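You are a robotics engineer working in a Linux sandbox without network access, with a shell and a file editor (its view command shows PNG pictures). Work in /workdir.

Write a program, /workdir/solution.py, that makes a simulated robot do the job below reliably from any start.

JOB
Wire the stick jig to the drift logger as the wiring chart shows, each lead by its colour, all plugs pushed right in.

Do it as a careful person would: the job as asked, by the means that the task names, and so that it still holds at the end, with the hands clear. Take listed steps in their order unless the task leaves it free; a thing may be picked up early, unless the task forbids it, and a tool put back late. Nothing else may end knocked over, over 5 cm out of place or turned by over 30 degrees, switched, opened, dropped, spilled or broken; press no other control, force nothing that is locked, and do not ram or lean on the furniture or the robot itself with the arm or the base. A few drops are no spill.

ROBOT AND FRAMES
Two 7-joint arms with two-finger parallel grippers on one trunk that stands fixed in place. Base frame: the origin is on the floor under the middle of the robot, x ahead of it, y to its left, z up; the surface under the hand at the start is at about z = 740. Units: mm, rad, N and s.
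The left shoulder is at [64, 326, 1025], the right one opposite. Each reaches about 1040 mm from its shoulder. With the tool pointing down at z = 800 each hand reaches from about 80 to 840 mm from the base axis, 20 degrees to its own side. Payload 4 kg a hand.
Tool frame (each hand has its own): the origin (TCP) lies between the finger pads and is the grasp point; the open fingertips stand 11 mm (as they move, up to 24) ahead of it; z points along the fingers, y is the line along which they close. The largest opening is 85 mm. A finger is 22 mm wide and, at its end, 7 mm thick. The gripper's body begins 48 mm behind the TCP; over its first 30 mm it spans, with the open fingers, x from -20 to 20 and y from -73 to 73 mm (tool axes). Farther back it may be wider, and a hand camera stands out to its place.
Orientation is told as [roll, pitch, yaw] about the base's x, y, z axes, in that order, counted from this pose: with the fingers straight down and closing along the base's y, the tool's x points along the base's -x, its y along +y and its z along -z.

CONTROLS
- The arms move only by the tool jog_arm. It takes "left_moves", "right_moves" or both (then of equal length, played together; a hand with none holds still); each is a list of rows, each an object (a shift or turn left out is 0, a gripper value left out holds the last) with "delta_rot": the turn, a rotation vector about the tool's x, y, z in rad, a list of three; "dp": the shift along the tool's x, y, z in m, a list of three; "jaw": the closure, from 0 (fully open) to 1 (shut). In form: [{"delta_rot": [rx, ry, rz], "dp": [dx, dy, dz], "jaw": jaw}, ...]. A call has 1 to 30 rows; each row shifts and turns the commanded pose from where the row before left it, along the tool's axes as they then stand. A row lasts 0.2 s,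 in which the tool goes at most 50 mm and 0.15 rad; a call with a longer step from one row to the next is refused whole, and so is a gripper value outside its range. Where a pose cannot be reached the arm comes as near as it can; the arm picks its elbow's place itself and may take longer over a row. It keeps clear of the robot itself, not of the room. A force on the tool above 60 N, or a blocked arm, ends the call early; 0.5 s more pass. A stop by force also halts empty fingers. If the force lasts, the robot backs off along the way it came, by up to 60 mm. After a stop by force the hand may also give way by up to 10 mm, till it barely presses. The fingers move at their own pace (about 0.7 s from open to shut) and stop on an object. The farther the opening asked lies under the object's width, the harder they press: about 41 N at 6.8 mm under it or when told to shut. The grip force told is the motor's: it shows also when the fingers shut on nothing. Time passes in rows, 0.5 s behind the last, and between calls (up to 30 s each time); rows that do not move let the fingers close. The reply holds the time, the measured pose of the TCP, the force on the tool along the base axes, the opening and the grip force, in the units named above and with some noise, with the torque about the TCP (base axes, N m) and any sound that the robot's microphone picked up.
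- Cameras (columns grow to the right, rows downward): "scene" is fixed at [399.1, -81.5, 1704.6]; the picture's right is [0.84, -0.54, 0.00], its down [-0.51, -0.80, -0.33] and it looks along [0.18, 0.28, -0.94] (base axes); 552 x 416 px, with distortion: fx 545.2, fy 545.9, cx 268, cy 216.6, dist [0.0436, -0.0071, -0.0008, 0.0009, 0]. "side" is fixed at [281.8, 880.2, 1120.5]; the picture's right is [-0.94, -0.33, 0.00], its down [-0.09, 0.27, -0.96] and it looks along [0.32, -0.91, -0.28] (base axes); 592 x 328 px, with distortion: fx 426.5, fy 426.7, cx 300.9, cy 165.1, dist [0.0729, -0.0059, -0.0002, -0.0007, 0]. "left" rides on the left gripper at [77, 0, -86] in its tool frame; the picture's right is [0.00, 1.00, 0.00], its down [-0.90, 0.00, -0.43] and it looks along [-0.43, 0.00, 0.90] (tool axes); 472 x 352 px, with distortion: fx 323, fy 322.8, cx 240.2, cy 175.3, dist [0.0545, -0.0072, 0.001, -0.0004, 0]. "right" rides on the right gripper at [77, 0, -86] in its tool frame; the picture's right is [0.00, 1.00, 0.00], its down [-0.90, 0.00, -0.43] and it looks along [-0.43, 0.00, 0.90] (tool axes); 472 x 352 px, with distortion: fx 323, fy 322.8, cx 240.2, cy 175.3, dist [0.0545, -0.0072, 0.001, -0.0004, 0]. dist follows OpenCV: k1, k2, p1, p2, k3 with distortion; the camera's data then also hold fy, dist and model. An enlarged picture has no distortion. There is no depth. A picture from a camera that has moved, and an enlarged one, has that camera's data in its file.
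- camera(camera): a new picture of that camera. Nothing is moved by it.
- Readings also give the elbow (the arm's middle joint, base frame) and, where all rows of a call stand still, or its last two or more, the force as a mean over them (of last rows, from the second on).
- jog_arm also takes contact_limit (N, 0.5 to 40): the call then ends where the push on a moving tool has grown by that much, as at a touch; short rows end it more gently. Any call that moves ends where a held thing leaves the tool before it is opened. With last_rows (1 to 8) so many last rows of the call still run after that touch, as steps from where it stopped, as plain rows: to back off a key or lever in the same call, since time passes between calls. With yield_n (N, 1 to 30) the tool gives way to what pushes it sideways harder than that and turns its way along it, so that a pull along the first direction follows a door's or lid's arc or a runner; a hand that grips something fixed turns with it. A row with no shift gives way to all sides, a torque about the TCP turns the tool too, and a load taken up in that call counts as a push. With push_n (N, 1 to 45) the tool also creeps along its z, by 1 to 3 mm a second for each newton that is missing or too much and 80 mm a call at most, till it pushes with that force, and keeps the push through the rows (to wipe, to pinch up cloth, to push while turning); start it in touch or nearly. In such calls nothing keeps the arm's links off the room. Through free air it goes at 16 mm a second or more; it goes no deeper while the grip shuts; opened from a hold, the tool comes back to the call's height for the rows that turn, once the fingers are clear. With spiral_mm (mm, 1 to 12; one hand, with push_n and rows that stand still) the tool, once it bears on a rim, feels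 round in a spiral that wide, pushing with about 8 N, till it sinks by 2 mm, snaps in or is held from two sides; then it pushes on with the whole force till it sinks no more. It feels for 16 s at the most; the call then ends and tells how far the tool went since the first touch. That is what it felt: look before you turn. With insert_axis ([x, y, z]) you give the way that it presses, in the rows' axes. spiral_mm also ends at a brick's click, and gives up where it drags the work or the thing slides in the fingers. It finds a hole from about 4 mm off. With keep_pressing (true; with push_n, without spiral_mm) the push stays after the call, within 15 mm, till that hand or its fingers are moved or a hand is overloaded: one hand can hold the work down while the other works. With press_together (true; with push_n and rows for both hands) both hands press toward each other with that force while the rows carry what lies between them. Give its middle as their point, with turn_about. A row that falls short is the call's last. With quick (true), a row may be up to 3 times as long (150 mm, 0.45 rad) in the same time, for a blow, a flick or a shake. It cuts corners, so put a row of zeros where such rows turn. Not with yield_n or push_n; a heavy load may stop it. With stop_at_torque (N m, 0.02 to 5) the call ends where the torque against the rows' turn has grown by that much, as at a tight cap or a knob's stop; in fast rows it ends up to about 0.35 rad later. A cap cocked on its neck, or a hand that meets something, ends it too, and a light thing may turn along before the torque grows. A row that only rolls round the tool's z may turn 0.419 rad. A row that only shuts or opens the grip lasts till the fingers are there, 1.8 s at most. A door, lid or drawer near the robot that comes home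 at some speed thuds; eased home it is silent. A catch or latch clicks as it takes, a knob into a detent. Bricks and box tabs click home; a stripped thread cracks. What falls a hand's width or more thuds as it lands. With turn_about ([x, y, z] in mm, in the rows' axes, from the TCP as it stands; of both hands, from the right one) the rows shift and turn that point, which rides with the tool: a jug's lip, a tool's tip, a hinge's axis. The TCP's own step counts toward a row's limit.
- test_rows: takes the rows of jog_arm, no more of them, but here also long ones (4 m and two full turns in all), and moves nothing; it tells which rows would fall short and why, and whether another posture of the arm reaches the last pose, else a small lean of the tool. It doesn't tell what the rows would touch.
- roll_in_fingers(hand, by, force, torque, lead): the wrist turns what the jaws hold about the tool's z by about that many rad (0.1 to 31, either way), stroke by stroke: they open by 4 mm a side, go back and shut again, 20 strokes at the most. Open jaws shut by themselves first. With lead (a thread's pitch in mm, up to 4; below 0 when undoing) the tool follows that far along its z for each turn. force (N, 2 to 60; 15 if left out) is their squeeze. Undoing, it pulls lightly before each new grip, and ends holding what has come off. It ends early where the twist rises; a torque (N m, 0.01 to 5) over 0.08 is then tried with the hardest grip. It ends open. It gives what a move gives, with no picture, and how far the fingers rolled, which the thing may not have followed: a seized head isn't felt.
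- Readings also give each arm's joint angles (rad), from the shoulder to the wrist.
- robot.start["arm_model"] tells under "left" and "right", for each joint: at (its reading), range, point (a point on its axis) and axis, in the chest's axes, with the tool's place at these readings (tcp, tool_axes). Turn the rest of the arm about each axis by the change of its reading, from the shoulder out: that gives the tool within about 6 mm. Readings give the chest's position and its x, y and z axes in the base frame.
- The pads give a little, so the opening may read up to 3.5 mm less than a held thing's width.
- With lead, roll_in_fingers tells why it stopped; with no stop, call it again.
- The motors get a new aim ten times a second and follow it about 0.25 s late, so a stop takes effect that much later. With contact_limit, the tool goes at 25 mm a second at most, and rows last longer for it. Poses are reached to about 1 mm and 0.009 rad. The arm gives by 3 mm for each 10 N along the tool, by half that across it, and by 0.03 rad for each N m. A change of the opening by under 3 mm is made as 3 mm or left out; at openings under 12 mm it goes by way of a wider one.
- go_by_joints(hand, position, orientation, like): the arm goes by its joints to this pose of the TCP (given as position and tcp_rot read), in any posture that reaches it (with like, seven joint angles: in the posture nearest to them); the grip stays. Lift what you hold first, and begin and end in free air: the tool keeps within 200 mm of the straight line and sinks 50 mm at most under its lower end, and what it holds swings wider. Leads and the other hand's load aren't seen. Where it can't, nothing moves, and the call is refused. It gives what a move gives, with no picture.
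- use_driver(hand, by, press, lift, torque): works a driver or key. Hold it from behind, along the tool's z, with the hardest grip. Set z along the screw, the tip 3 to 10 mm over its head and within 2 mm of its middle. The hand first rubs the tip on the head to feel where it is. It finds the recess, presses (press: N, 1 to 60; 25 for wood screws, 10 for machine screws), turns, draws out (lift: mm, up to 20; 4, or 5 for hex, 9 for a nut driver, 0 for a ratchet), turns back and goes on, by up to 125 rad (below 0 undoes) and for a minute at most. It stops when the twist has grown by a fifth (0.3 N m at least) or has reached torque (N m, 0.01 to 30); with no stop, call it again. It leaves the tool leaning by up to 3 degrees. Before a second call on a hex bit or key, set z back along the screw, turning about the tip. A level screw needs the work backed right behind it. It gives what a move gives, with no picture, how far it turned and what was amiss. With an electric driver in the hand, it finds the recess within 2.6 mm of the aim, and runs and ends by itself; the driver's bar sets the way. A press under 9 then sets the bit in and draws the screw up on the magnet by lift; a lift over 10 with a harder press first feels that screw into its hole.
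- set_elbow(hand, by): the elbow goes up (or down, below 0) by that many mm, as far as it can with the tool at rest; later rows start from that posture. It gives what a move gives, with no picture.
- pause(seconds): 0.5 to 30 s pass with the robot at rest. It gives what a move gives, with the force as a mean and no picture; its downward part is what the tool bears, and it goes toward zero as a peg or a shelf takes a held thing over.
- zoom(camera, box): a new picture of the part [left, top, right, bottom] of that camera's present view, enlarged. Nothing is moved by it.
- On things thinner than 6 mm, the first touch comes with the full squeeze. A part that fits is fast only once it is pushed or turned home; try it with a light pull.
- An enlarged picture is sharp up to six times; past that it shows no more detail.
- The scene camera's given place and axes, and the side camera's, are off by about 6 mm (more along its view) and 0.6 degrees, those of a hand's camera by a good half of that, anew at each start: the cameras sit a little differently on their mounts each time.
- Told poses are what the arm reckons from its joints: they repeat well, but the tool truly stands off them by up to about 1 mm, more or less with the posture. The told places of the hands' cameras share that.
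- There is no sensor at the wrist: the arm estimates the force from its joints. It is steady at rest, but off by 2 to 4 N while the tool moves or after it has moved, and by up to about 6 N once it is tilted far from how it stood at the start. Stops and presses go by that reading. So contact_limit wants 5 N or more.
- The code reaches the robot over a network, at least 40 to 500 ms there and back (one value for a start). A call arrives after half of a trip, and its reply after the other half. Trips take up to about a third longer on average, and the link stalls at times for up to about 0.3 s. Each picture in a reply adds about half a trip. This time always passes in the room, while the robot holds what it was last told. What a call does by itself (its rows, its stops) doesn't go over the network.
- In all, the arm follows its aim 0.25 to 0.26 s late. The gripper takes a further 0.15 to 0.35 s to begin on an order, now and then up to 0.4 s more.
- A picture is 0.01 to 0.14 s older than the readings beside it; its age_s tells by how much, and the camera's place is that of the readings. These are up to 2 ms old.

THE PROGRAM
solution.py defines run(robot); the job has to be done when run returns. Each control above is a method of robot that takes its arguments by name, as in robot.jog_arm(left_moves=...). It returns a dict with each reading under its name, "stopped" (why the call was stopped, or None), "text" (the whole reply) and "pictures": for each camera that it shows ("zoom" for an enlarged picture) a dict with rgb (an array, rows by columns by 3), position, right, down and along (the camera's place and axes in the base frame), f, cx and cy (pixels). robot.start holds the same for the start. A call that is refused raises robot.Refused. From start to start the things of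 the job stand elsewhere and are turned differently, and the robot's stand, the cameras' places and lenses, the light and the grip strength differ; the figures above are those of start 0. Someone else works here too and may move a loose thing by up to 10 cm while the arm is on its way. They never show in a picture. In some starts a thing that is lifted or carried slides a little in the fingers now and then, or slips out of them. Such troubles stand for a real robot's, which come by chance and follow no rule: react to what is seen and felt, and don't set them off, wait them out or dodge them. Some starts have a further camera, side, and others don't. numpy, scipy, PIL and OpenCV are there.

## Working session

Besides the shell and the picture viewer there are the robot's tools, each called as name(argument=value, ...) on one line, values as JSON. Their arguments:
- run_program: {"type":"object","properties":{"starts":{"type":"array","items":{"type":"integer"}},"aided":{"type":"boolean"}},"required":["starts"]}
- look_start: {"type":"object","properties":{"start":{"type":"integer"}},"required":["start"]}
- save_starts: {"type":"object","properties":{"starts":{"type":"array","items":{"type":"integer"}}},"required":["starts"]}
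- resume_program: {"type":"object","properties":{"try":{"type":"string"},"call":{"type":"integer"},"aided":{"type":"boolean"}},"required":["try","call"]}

Start 0 reads:
t: 0.0
left_position: [473.0, 266.1, 1078.8]
left_tcp_rot: [0.0, 0.0, -0.003]
left_force: [0.0, 0.0, 0.0]
left_moment: [0.0, 0.0, 0.0]
left_opening: 85.3
left_finger_force: 0.0
left_joint angles: [2.424, -0.763, 1.431, 1.48, 0.766, 1.733, 2.253]
left_elbow: [283.0, 510.1, 1332.9]
right_position: [373.9, -41.9, 1041.4]
right_tcp_rot: [0.0, 0.0, 0.0]
right_force: [0.0, 0.0, 0.0]
right_moment: [0.0, 0.0, 0.0]
right_opening: 85.3
right_finger_force: 0.0
right_joint angles: [0.661, 0.297, -0.106, 1.522, 0.031, 1.325, 2.37]
right_elbow: [160.1, -259.0, 1427.0]
chest position: [0.2, 0.0, 1024.8]
chest axes: [[1.0, 0.0004, 0.0], [-0.0004, 1.0, 0.0], [0.0, 0.0, 1.0]]
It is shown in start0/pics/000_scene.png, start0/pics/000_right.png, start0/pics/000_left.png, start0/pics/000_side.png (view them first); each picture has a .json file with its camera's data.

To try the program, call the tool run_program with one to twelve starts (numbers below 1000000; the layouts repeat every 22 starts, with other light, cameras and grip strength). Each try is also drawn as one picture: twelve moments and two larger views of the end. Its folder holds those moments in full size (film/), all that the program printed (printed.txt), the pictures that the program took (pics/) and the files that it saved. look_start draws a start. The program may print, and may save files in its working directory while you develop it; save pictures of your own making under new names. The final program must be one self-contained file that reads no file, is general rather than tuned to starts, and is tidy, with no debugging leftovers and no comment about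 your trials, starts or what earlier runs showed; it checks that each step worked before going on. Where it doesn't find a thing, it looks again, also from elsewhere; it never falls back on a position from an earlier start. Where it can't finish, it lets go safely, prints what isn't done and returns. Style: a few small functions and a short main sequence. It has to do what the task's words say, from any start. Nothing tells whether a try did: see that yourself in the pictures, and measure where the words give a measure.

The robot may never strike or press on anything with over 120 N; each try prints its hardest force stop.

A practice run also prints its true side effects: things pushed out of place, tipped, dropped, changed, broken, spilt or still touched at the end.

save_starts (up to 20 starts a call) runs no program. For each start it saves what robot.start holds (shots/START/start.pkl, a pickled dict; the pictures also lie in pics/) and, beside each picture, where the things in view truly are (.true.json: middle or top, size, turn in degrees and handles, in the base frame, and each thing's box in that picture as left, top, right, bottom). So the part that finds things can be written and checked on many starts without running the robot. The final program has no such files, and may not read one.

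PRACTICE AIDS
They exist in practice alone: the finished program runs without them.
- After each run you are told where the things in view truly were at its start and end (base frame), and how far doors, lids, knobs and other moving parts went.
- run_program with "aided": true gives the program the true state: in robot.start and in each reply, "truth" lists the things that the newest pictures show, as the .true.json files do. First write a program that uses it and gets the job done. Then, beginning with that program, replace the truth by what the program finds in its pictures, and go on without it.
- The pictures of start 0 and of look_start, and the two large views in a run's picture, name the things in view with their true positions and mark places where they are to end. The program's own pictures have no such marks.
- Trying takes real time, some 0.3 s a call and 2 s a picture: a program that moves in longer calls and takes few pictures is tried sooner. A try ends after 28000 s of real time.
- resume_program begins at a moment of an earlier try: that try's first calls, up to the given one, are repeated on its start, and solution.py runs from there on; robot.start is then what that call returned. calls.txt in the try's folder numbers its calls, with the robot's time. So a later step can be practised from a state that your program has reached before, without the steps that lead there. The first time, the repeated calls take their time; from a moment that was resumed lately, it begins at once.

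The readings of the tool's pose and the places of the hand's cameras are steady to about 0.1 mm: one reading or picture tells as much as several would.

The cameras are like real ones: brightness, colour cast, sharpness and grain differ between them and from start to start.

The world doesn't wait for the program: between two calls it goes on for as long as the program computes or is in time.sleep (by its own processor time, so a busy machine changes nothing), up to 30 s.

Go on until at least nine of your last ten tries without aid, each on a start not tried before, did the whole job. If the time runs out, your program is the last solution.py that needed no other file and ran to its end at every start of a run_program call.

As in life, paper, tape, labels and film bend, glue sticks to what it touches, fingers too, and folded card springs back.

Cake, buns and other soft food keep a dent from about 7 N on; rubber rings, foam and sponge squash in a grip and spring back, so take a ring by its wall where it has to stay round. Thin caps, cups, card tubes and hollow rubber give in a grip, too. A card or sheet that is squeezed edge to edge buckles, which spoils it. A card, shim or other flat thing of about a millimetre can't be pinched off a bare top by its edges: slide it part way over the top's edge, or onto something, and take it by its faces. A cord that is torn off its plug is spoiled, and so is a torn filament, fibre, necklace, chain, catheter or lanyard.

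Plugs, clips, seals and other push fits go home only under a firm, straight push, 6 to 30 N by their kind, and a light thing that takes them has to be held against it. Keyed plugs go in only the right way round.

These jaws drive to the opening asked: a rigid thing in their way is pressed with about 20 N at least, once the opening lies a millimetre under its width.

```bash
cd /workdir; ls -laR . | head -50; cat start0/pics/*.json; nproc; free -g; python3 -c "import cv2, scipy, numpy; print(cv2.__version__, scipy.__version__, numpy.__version__)"; pip list 2>/dev/null
```

```text
.:
total 16
drwxr-xr-x  4 agent agent 4096 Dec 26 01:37 .
drwxr-xr-x 22 root  root  4096 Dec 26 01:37 ..
drwxr-xr-x  2 agent agent 4096 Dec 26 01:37 pics
drwxr-xr-x  3 agent agent 4096 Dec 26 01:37 start0

./pics:
total 8
drwxr-xr-x 2 agent agent 4096 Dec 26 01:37 .
drwxr-xr-x 4 agent agent 4096 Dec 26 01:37 ..

./start0:
total 12
drwxr-xr-x 3 agent agent 4096 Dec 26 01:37 .
drwxr-xr-x 4 agent agent 4096 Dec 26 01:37 ..
drwxr-xr-x 2 agent agent 4096 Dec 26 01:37 pics

./start0/pics:
total 1128
drwxr-xr-x 2 agent agent   4096 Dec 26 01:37 .
drwxr-xr-x 3 agent agent   4096 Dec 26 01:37 ..
-rw-r--r-- 1 agent agent    270 Jan  1  1970 000_left.json
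-rw-r--r-- 1 agent agent 224204 Jan  1  1970 000_left.png
-rw-r--r-- 1 agent agent    271 Jan  1  1970 000_right.json
-rw-r--r-- 1 agent agent 189297 Jan  1  1970 000_right.png
-rw-r--r-- 1 agent agent    275 Jan  1  1970 000_scene.json
-rw-r--r-- 1 agent agent 418299 Jan  1  1970 000_scene.png
-rw-r--r-- 1 agent agent    275 Jan  1  1970 000_side.json
-rw-r--r-- 1 agent agent 286751 Jan  1  1970 000_side.png
{"position": [396.1, 266.5, 1165.0], "right": [0.0039, 1.0, 0.0004], "down": [0.9032, -0.0037, 0.429], "along": [0.429, -0.0013, -0.9033], "f": 323.0, "cx": 240.2, "cy": 175.3, "fy": 322.8, "dist": [0.0545, -0.0072, 0.001, -0.0004, 0], "model": "radial", "age_s": 0.016}{"position": [297.7, -42.3, 1127.4], "right": [0.0001, 1.0, 0.0002], "down": [0.9034, -0.0001, 0.4288], "along": [0.4288, 0.0001, -0.9034], "f": 323.0, "cx": 240.2, "cy": 175.3, "fy": 322.8, "dist": [0.0545, -0.0072, 0.001, -0.0004, 0], "model": "radial", "age_s": 0.026}{"position": [399.1, -81.5, 1704.6], "right": [0.8444, -0.5357, 0.0], "down": [-0.5054, -0.7967, -0.3315], "along": [0.1776, 0.2799, -0.9435], "f": 545.2, "cx": 268.0, "cy": 216.6, "fy": 545.9, "dist": [0.0436, -0.0071, -0.0008, 0.0009, 0], "model": "radial", "age_s": 0.014}{"position": [281.8, 880.2, 1120.5], "right": [-0.9436, -0.331, 0.0], "down": [-0.0933, 0.266, -0.9594], "along": [0.3176, -0.9054, -0.2819], "f": 426.5, "cx": 300.9, "cy": 165.1, "fy": 426.7, "dist": [0.0729, -0.0059, -0.0002, -0.0007, 0], "model": "radial", "age_s": 0.044}2
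               total        used        free      shared  buff/cache   available
Mem:               3           0           3           0           0           3
Swap:              0           0           0
4.12.0 1.16.1 2.3.5
```

View /workdir/start0/pics/000_scene.png

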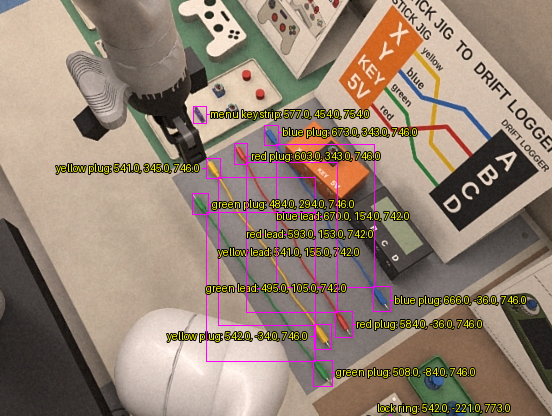

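View /workdir/start0/pics/000_right.png

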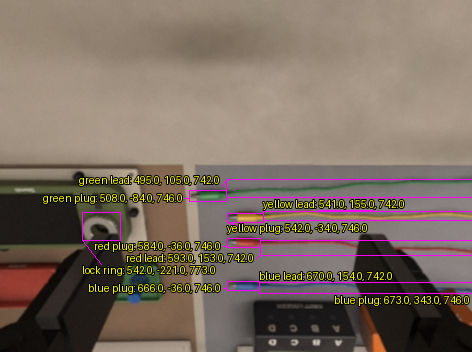

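View /workdir/start0/pics/000_left.png

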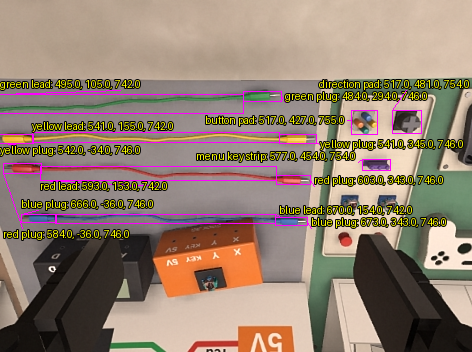

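View /workdir/start0/pics/000_side.png

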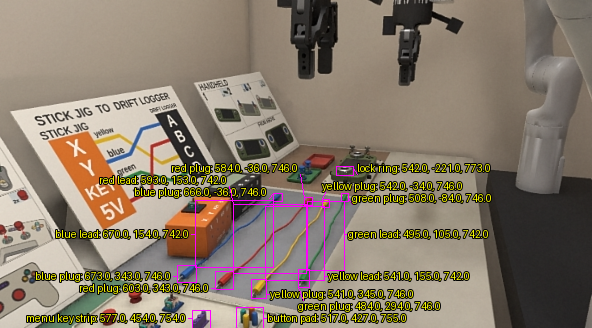

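save_starts(starts=[0,1,2,3,4,5,6,7,8,9,10,11,12,13,14,15,16,17,18,19])

```text
shots/0: start.pkl, pics/000_scene.true.json, pics/000_right.true.json, pics/000_left.true.json, pics/000_side.true.json
shots/1: start.pkl, pics/000_scene.true.json, pics/000_right.true.json, pics/000_left.true.json, pics/000_side.true.json
shots/2: start.pkl, pics/000_scene.true.json, pics/000_right.true.json, pics/000_left.true.json, pics/000_side.true.json
shots/3: start.pkl, pics/000_scene.true.json, pics/000_right.true.json, pics/000_left.true.json, pics/000_side.true.json
shots/4: start.pkl, pics/000_scene.true.json, pics/000_right.true.json, pics/000_left.true.json, pics/000_side.true.json
shots/5: start.pkl, pics/000_scene.true.json, pics/000_right.true.json, pics/000_left.true.json, pics/000_side.true.json
shots/6: start.pkl, pics/000_scene.true.json, pics/000_right.true.json, pics/000_left.true.json, pics/000_side.true.json
shots/7: start.pkl, pics/000_scene.true.json, pics/000_right.true.json, pics/000_left.true.json, pics/000_side.true.json
shots/8: start.pkl, pics/000_scene.true.json, pics/000_right.true.json, pics/000_left.true.json, pics/000_side.true.json
shots/9: start.pkl, pics/000_scene.true.json, pics/000_right.true.json, pics/000_left.true.json, pics/000_side.true.json
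shots/10: start.pkl, pics/000_scene.true.json, pics/000_right.true.json, pics/000_left.true.json, pics/000_side.true.json
shots/11: start.pkl, pics/000_scene.true.json, pics/000_right.true.json, pics/000_left.true.json, pics/000_side.true.json
shots/12: start.pkl, pics/000_scene.true.json, pics/000_right.true.json, pics/000_left.true.json, pics/000_side.true.json
shots/13: start.pkl, pics/000_scene.true.json, pics/000_right.true.json, pics/000_left.true.json, pics/000_side.true.json
shots/14: start.pkl, pics/000_scene.true.json, pics/000_right.true.json, pics/000_left.true.json, pics/000_side.true.json
shots/15: start.pkl, pics/000_scene.true.json, pics/000_right.true.json, pics/000_left.true.json, pics/000_side.true.json
shots/16: start.pkl, pics/000_scene.true.json, pics/000_right.true.json, pics/000_left.true.json, pics/000_side.true.json
shots/17: start.pkl, pics/000_scene.true.json, pics/000_right.true.json, pics/000_left.true.json, pics/000_side.true.json
shots/18: start.pkl, pics/000_scene.true.json, pics/000_right.true.json, pics/000_left.true.json, pics/000_side.true.json
shots/19: start.pkl, pics/000_scene.true.json, pics/000_right.true.json, pics/000_left.true.json, pics/000_side.true.json
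```

save_starts(starts=[20,21,22,23,24,25,26,27,28,29,30,31,32,33,34,35,36,37,38,39])

```text
shots/20: start.pkl, pics/000_scene.true.json, pics/000_right.true.json, pics/000_left.true.json, pics/000_side.true.json
shots/21: start.pkl, pics/000_scene.true.json, pics/000_right.true.json, pics/000_left.true.json, pics/000_side.true.json
shots/22: start.pkl, pics/000_scene.true.json, pics/000_right.true.json, pics/000_left.true.json, pics/000_side.true.json
shots/23: start.pkl, pics/000_scene.true.json, pics/000_right.true.json, pics/000_left.true.json, pics/000_side.true.json
shots/24: start.pkl, pics/000_scene.true.json, pics/000_right.true.json, pics/000_left.true.json, pics/000_side.true.json
shots/25: start.pkl, pics/000_scene.true.json, pics/000_right.true.json, pics/000_left.true.json, pics/000_side.true.json
shots/26: start.pkl, pics/000_scene.true.json, pics/000_right.true.json, pics/000_left.true.json, pics/000_side.true.json
shots/27: start.pkl, pics/000_scene.true.json, pics/000_right.true.json, pics/000_left.true.json, pics/000_side.true.json
shots/28: start.pkl, pics/000_scene.true.json, pics/000_right.true.json, pics/000_left.true.json, pics/000_side.true.json
shots/29: start.pkl, pics/000_scene.true.json, pics/000_right.true.json, pics/000_left.true.json, pics/000_side.true.json
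shots/30: start.pkl, pics/000_scene.true.json, pics/000_right.true.json, pics/000_left.true.json, pics/000_side.true.json
shots/31: start.pkl, pics/000_scene.true.json, pics/000_right.true.json, pics/000_left.true.json, pics/000_side.true.json
shots/32: start.pkl, pics/000_scene.true.json, pics/000_right.true.json, pics/000_left.true.json, pics/000_side.true.json
shots/33: start.pkl, pics/000_scene.true.json, pics/000_right.true.json, pics/000_left.true.json, pics/000_side.true.json
shots/34: start.pkl, pics/000_scene.true.json, pics/000_right.true.json, pics/000_left.true.json, pics/000_side.true.json
shots/35: start.pkl, pics/000_scene.true.json, pics/000_right.true.json, pics/000_left.true.json, pics/000_side.true.json
shots/36: start.pkl, pics/000_scene.true.json, pics/000_right.true.json, pics/000_left.true.json, pics/000_side.true.json
shots/37: start.pkl, pics/000_scene.true.json, pics/000_right.true.json, pics/000_left.true.json, pics/000_side.true.json
shots/38: start.pkl, pics/000_scene.true.json, pics/000_right.true.json, pics/000_left.true.json, pics/000_side.true.json
shots/39: start.pkl, pics/000_scene.true.json, pics/000_right.true.json, pics/000_left.true.json, pics/000_side.true.json
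```

```bash
cd /workdir; ls shots/0 shots/0/pics; cat shots/0/pics/000_scene.true.json; echo; python3 -c "
import pickle
d=pickle.load(open('shots/0/start.pkl','rb'))
for k,v in d.items():
    if k=='pictures':
        for c,p in v.items(): print(c,{a:(b if a!='rgb' else b.shape) for a,b in p.items()})
    else: print(k,repr(v))
"
```

```text
shots/0:
pics
start.pkl

shots/0/pics:
000_left.json
000_left.png
000_left.true.json
000_right.json
000_right.png
000_right.true.json
000_scene.json
000_scene.png
000_scene.true.json
000_side.json
000_side.png
000_side.true.json
{"time_s": 0.0, "things": [{"name": "yellow lead", "centre": [541.0, 155.0, 742.0], "corners": [[541.0, 322.0, 746.0], [541.0, -12.0, 746.0], [541.0, -12.0, 746.0], [541.0, 322.0, 746.0]], "top_z": 746.0, "box": [218, 177, 315, 325]}, {"name": "yellow plug", "centre": [541.0, 345.0, 746.0], "size": [12.0, 12.0, 49.0], "yaw": -180.0, "tilt": 90, "foot_top_z": [739.0, 753.0], "box": [206, 158, 220, 178]}, {"name": "yellow plug", "centre": [542.0, -34.0, 746.0], "size": [12.0, 12.0, 49.0], "yaw": -180.0, "tilt": 90, "foot_top_z": [739.0, 753.0], "box": [314, 324, 331, 349]}, {"name": "blue lead", "centre": [670.0, 154.0, 742.0], "corners": [[673.0, 321.0, 746.0], [666.0, -13.0, 746.0], [666.0, -13.0, 746.0], [673.0, 321.0, 746.0]], "top_z": 746.0, "box": [276, 144, 374, 287]}, {"name": "blue plug", "centre": [673.0, 343.0, 746.0], "size": [12.0, 12.0, 49.0], "yaw": 179.0, "tilt": 90, "foot_top_z": [739.0, 753.0], "box": [264, 125, 278, 145]}, {"name": "blue plug", "centre": [666.0, -36.0, 746.0], "size": [12.0, 12.0, 49.0], "yaw": 179.0, "tilt": 90, "foot_top_z": [739.0, 753.0], "box": [373, 286, 390, 311]}, {"name": "green lead", "centre": [495.0, 105.0, 742.0], "corners": [[485.0, 271.0, 746.0], [506.0, -62.0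, 746.0], [506.0, -62.0, 746.0], [485.0, 271.0, 746.0]], "top_z": 746.0, "box": [206, 212, 315, 361]}, {"name": "green plug", "centre": [484.0, 294.0, 746.0], "size": [12.0, 12.0, 49.0], "yaw": -176.0, "tilt": 90, "foot_top_z": [739.0, 753.0], "box": [192, 193, 208, 214]}, {"name": "green plug", "centre": [508.0, -84.0, 746.0], "size": [12.0, 12.0, 49.0], "yaw": -176.0, "tilt": 90, "foot_top_z": [739.0, 753.0], "box": [313, 360, 332, 386]}, {"name": "red lead", "centre": [593.0, 153.0, 742.0], "corners": [[586.0, -14.0, 746.0], [586.0, -14.0, 746.0], [602.0, 320.0, 746.0], [602.0, 320.0, 746.0]], "top_z": 746.0, "box": [246, 162, 337, 312]}, {"name": "red plug", "centre": [603.0, 343.0, 746.0], "size": [12.0, 12.0, 49.0], "yaw": 177.0, "tilt": 90, "foot_top_z": [739.0, 753.0], "box": [234, 143, 247, 164]}, {"name": "red plug", "centre": [584.0, -36.0, 746.0], "size": [12.0, 12.0, 49.0], "yaw": 177.0, "tilt": 90, "foot_top_z": [739.0, 753.0], "box": [335, 311, 352, 337]}, {"name": "lock ring", "centre": [542.0, -221.0, 773.0], "size": [44.0, 44.0, 11.0], "yaw": -90.0, "tilt": 0, "foot_top_z": [767.0, 778.0], "box": [377, 421, 405, 434]}, {"name": "button pad", "centre": [517.0, 427.0, 755.0], "size": [27.0, 27.0, 21.0], "yaw": -90.0, "tilt": 0, "foot_top_z": [744.0, 765.0]}, {"name": "menu key strip", "centre": [577.0, 454.0, 754.0], "size": [32.0, 9.0, 20.0], "yaw": -90.0, "tilt": 0, "foot_top_z": [744.0, 764.0], "box": [193, 106, 206, 123]}, {"name": "direction pad", "centre": [517.0, 481.0, 754.0], "size": [26.0, 26.0, 21.0], "yaw": -90.0, "tilt": 0, "foot_top_z": [744.0, 765.0]}]}
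stopped None
text 't: 0.0\nleft_position: [473.0, 266.1, 1078.8]\nleft_tcp_rot: [0.0, 0.0, -0.003]\nleft_force: [0.0, 0.0, 0.0]\nleft_moment: [0.0, 0.0, 0.0]\nleft_opening: 85.3\nleft_finger_force: 0.0\nleft_joint angles: [2.424, -0.763, 1.431, 1.48, 0.766, 1.733, 2.253]\nleft_elbow: [283.0, 510.1, 1332.9]\nright_position: [373.9, -41.9, 1041.4]\nright_tcp_rot: [0.0, 0.0, 0.0]\nright_force: [0.0, 0.0, 0.0]\nright_moment: [0.0, 0.0, 0.0]\nright_opening: 85.3\nright_finger_force: 0.0\nright_joint angles: [0.661, 0.297, -0.106, 1.522, 0.031, 1.325, 2.37]\nright_elbow: [160.1, -259.0, 1427.0]\nchest position: [0.2, 0.0, 1024.8]\nchest axes: [[1.0, 0.0004, 0.0], [-0.0004, 1.0, 0.0], [0.0, 0.0, 1.0]]'
t 0.0
left_position [473.0, 266.1, 1078.8]
left_tcp_rot [0.0, 0.0, -0.003]
left_force [0.0, 0.0, 0.0]
left_moment [0.0, 0.0, 0.0]
left_opening 85.3
left_finger_force 0.0
left_joint angles [2.424, -0.763, 1.431, 1.48, 0.766, 1.733, 2.253]
left_elbow [283.0, 510.1, 1332.9]
right_position [373.9, -41.9, 1041.4]
right_tcp_rot [0.0, 0.0, 0.0]
right_force [0.0, 0.0, 0.0]
right_moment [0.0, 0.0, 0.0]
right_opening 85.3
right_finger_force 0.0
right_joint angles [0.661, 0.297, -0.106, 1.522, 0.031, 1.325, 2.37]
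right_elbow [160.1, -259.0, 1427.0]
chest position [0.2, 0.0, 1024.8]
chest axes [[1.0, 0.0004, 0.0], [-0.0004, 1.0, 0.0], [0.0, 0.0, 1.0]]
scene {'position': array([ 399.1,  -81.5, 1704.6]), 'right': array([ 0.8444, -0.5357,  0.    ]), 'down': array([-0.5054, -0.7967, -0.3315]), 'along': array([ 0.1776,  0.2799, -0.9435]), 'f': 545.2, 'cx': 268.0, 'cy': 216.6, 'fy': 545.9, 'dist': array([ 0.0436, -0.0071, -0.0008,  0.0009,  0.    ]), 'model': 'radial', 'age_s': 0.014, 'rgb': (416, 552, 3)}
right {'position': array([ 297.7,  -42.3, 1127.4]), 'right': array([1.e-04, 1.e+00, 2.e-04]), 'down': array([ 9.034e-01, -1.000e-04,  4.288e-01]), 'along': array([ 4.288e-01,  1.000e-04, -9.034e-01]), 'f': 323.0, 'cx': 240.2, 'cy': 175.3, 'fy': 322.8, 'dist': array([ 0.0545, -0.0072,  0.001 , -0.0004,  0.    ]), 'model': 'radial', 'age_s': 0.026, 'rgb': (352, 472, 3)}
left {'position': array([ 396.1,  266.5, 1165. ]), 'right': array([3.9e-03, 1.0e+00, 4.0e-04]), 'down': array([ 0.9032, -0.0037,  0.429 ]), 'along': array([ 0.429 , -0.0013, -0.9033]), 'f': 323.0, 'cx': 240.2, 'cy': 175.3, 'fy': 322.8, 'dist': array([ 0.0545, -0.0072,  0.001 , -0.0004,  0.    ]), 'model': 'radial', 'age_s': 0.016, 'rgb': (352, 472, 3)}
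side {'position': array([ 281.8,  880.2, 1120.5]), 'right': array([-0.9436, -0.331 ,  0.    ]), 'down': array([-0.0933,  0.266 , -0.9594]), 'along': array([ 0.3176, -0.9054, -0.2819]), 'f': 426.5, 'cx': 300.9, 'cy': 165.1, 'fy': 426.7, 'dist': array([ 0.0729, -0.0059, -0.0002, -0.0007,  0.    ]), 'model': 'radial', 'age_s': 0.044, 'rgb': (328, 592, 3)}
arm_model {'left': {'at': [2.42444, -0.76341, 1.431, 1.48021, 0.7662, 1.73329, 2.25409], 'range': [[-3.05433, 3.05433], [-2.19911, 2.19911], [-3.05433, 3.05433], [0.03491, 2.53073], [-3.05433, 3.05433], [-2.04204, 2.04204], [-3.05433, 3.05433]], 'point': [[60.0, 330.0, -128.4], [63.5, 325.9, 0.0], [177.3, 416.7, 152.0], [282.9, 510.0, 308.4], [408.1, 347.6, 346.4], [473.6, 266.1, 363.5], [473.4, 266.0, 196.0]], 'axis': [[0.0, 0.0, -1.0], [0.6572, -0.7537, 0.0], [0.5211, 0.4544, 0.7225], [0.6309, 0.3652, -0.6846], [0.6197, -0.7681, 0.1614], [0.7783, 0.6279, -0.0004], [-0.0006, 0.0001, -1.0]], 'slides': [False, False, False, False, False, False, False], 'tcp': [473.3, 266.0, 54.0], 'tool_axes': [[-1.0, 0.0044, 0.0006], [0.0044, 1.0, 0.0001], [-0.0006, 0.0001, -1.0]]}, 'right': {'at': [0.66078, 0.29671, -0.10664, 1.52245, 0.03194, 1.32436, 2.37016], 'range': [[-3.05433, 3.05433], [-2.19911, 2.19911], [-3.05433, 3.05433], [0.03491, 2.53073], [-3.05433, 3.05433], [-2.04204, 2.04204], [-3.05433, 3.05433]], 'point': [[60.0, -330.0, -128.4], [63.3, -334.2, 0.0], [115.8, -301.5, 201.2], [160.0, -259.1, 402.6], [300.6, -113.7, 351.8], [374.1, -42.0, 326.0], [373.9, -41.9, 158.5]], 'axis': [[0.0, 0.0, 1.0], [-0.6138, 0.7895, 0.0], [-0.2309, -0.1795, -0.9563], [-0.6907, 0.7225, 0.0311], [-0.6957, -0.6756, 0.2443], [-0.6966, 0.7174, 0.0002], [0.0004, 0.0001, 1.0]], 'slides': [False, False, False, False, False, False, False], 'tcp': [373.9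, -42.0, 16.5], 'tool_axes': [[-1.0, 0.0007, 0.0004], [0.0007, 1.0, -0.0001], [-0.0004, -0.0001, -1.0]]}}
```

```bash
cd /workdir; mkdir -p tmp; cat > montage.py <<'EOF'
import pickle,sys,cv2,numpy as np
def load(s): return pickle.load(open(f'/workdir/shots/{s}/start.pkl','rb'))
def grid(ims,cols,scale=1):
    h=max(i.shape[0] for i in ims); w=max(i.shape[1] for i in ims)
    rows=(len(ims)+cols-1)//cols
    out=np.zeros((rows*h,cols*w,3),np.uint8)
    for k,i in enumerate(ims):
        out[k//cols*h:k//cols*h+i.shape[0],k%cols*w:k%cols*w+i.shape[1]]=i
    if scale!=1: out=cv2.resize(out,None,fx=scale,fy=scale,interpolation=cv2.INTER_CUBIC if scale>1 else cv2.INTER_AREA)
    return out
if __name__=='__main__':
    cam=sys.argv[1]; ss=[int(a) for a in sys.argv[3:]]
    ims=[]
    for s in ss:
        d=load(s)
        if cam not in d['pictures']: continue
        im=d['pictures'][cam]['rgb'][:,:,::-1].copy()
        cv2.putText(im,str(s),(5,20),0,0.7,(255,0,255),2)
        ims.append(im)
    cv2.imwrite(sys.argv[2],grid(ims,3))
EOF
python3 montage.py scene tmp/s0.png 0 1 2 3 4 5 6 7 8;python3 montage.py scene tmp/s1.png 9 10 11 12 13 14 15 16 17; python3 montage.py scene tmp/s2.png 18 19 20 21 22 23 24 25 26
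```

```text
(no output)
```

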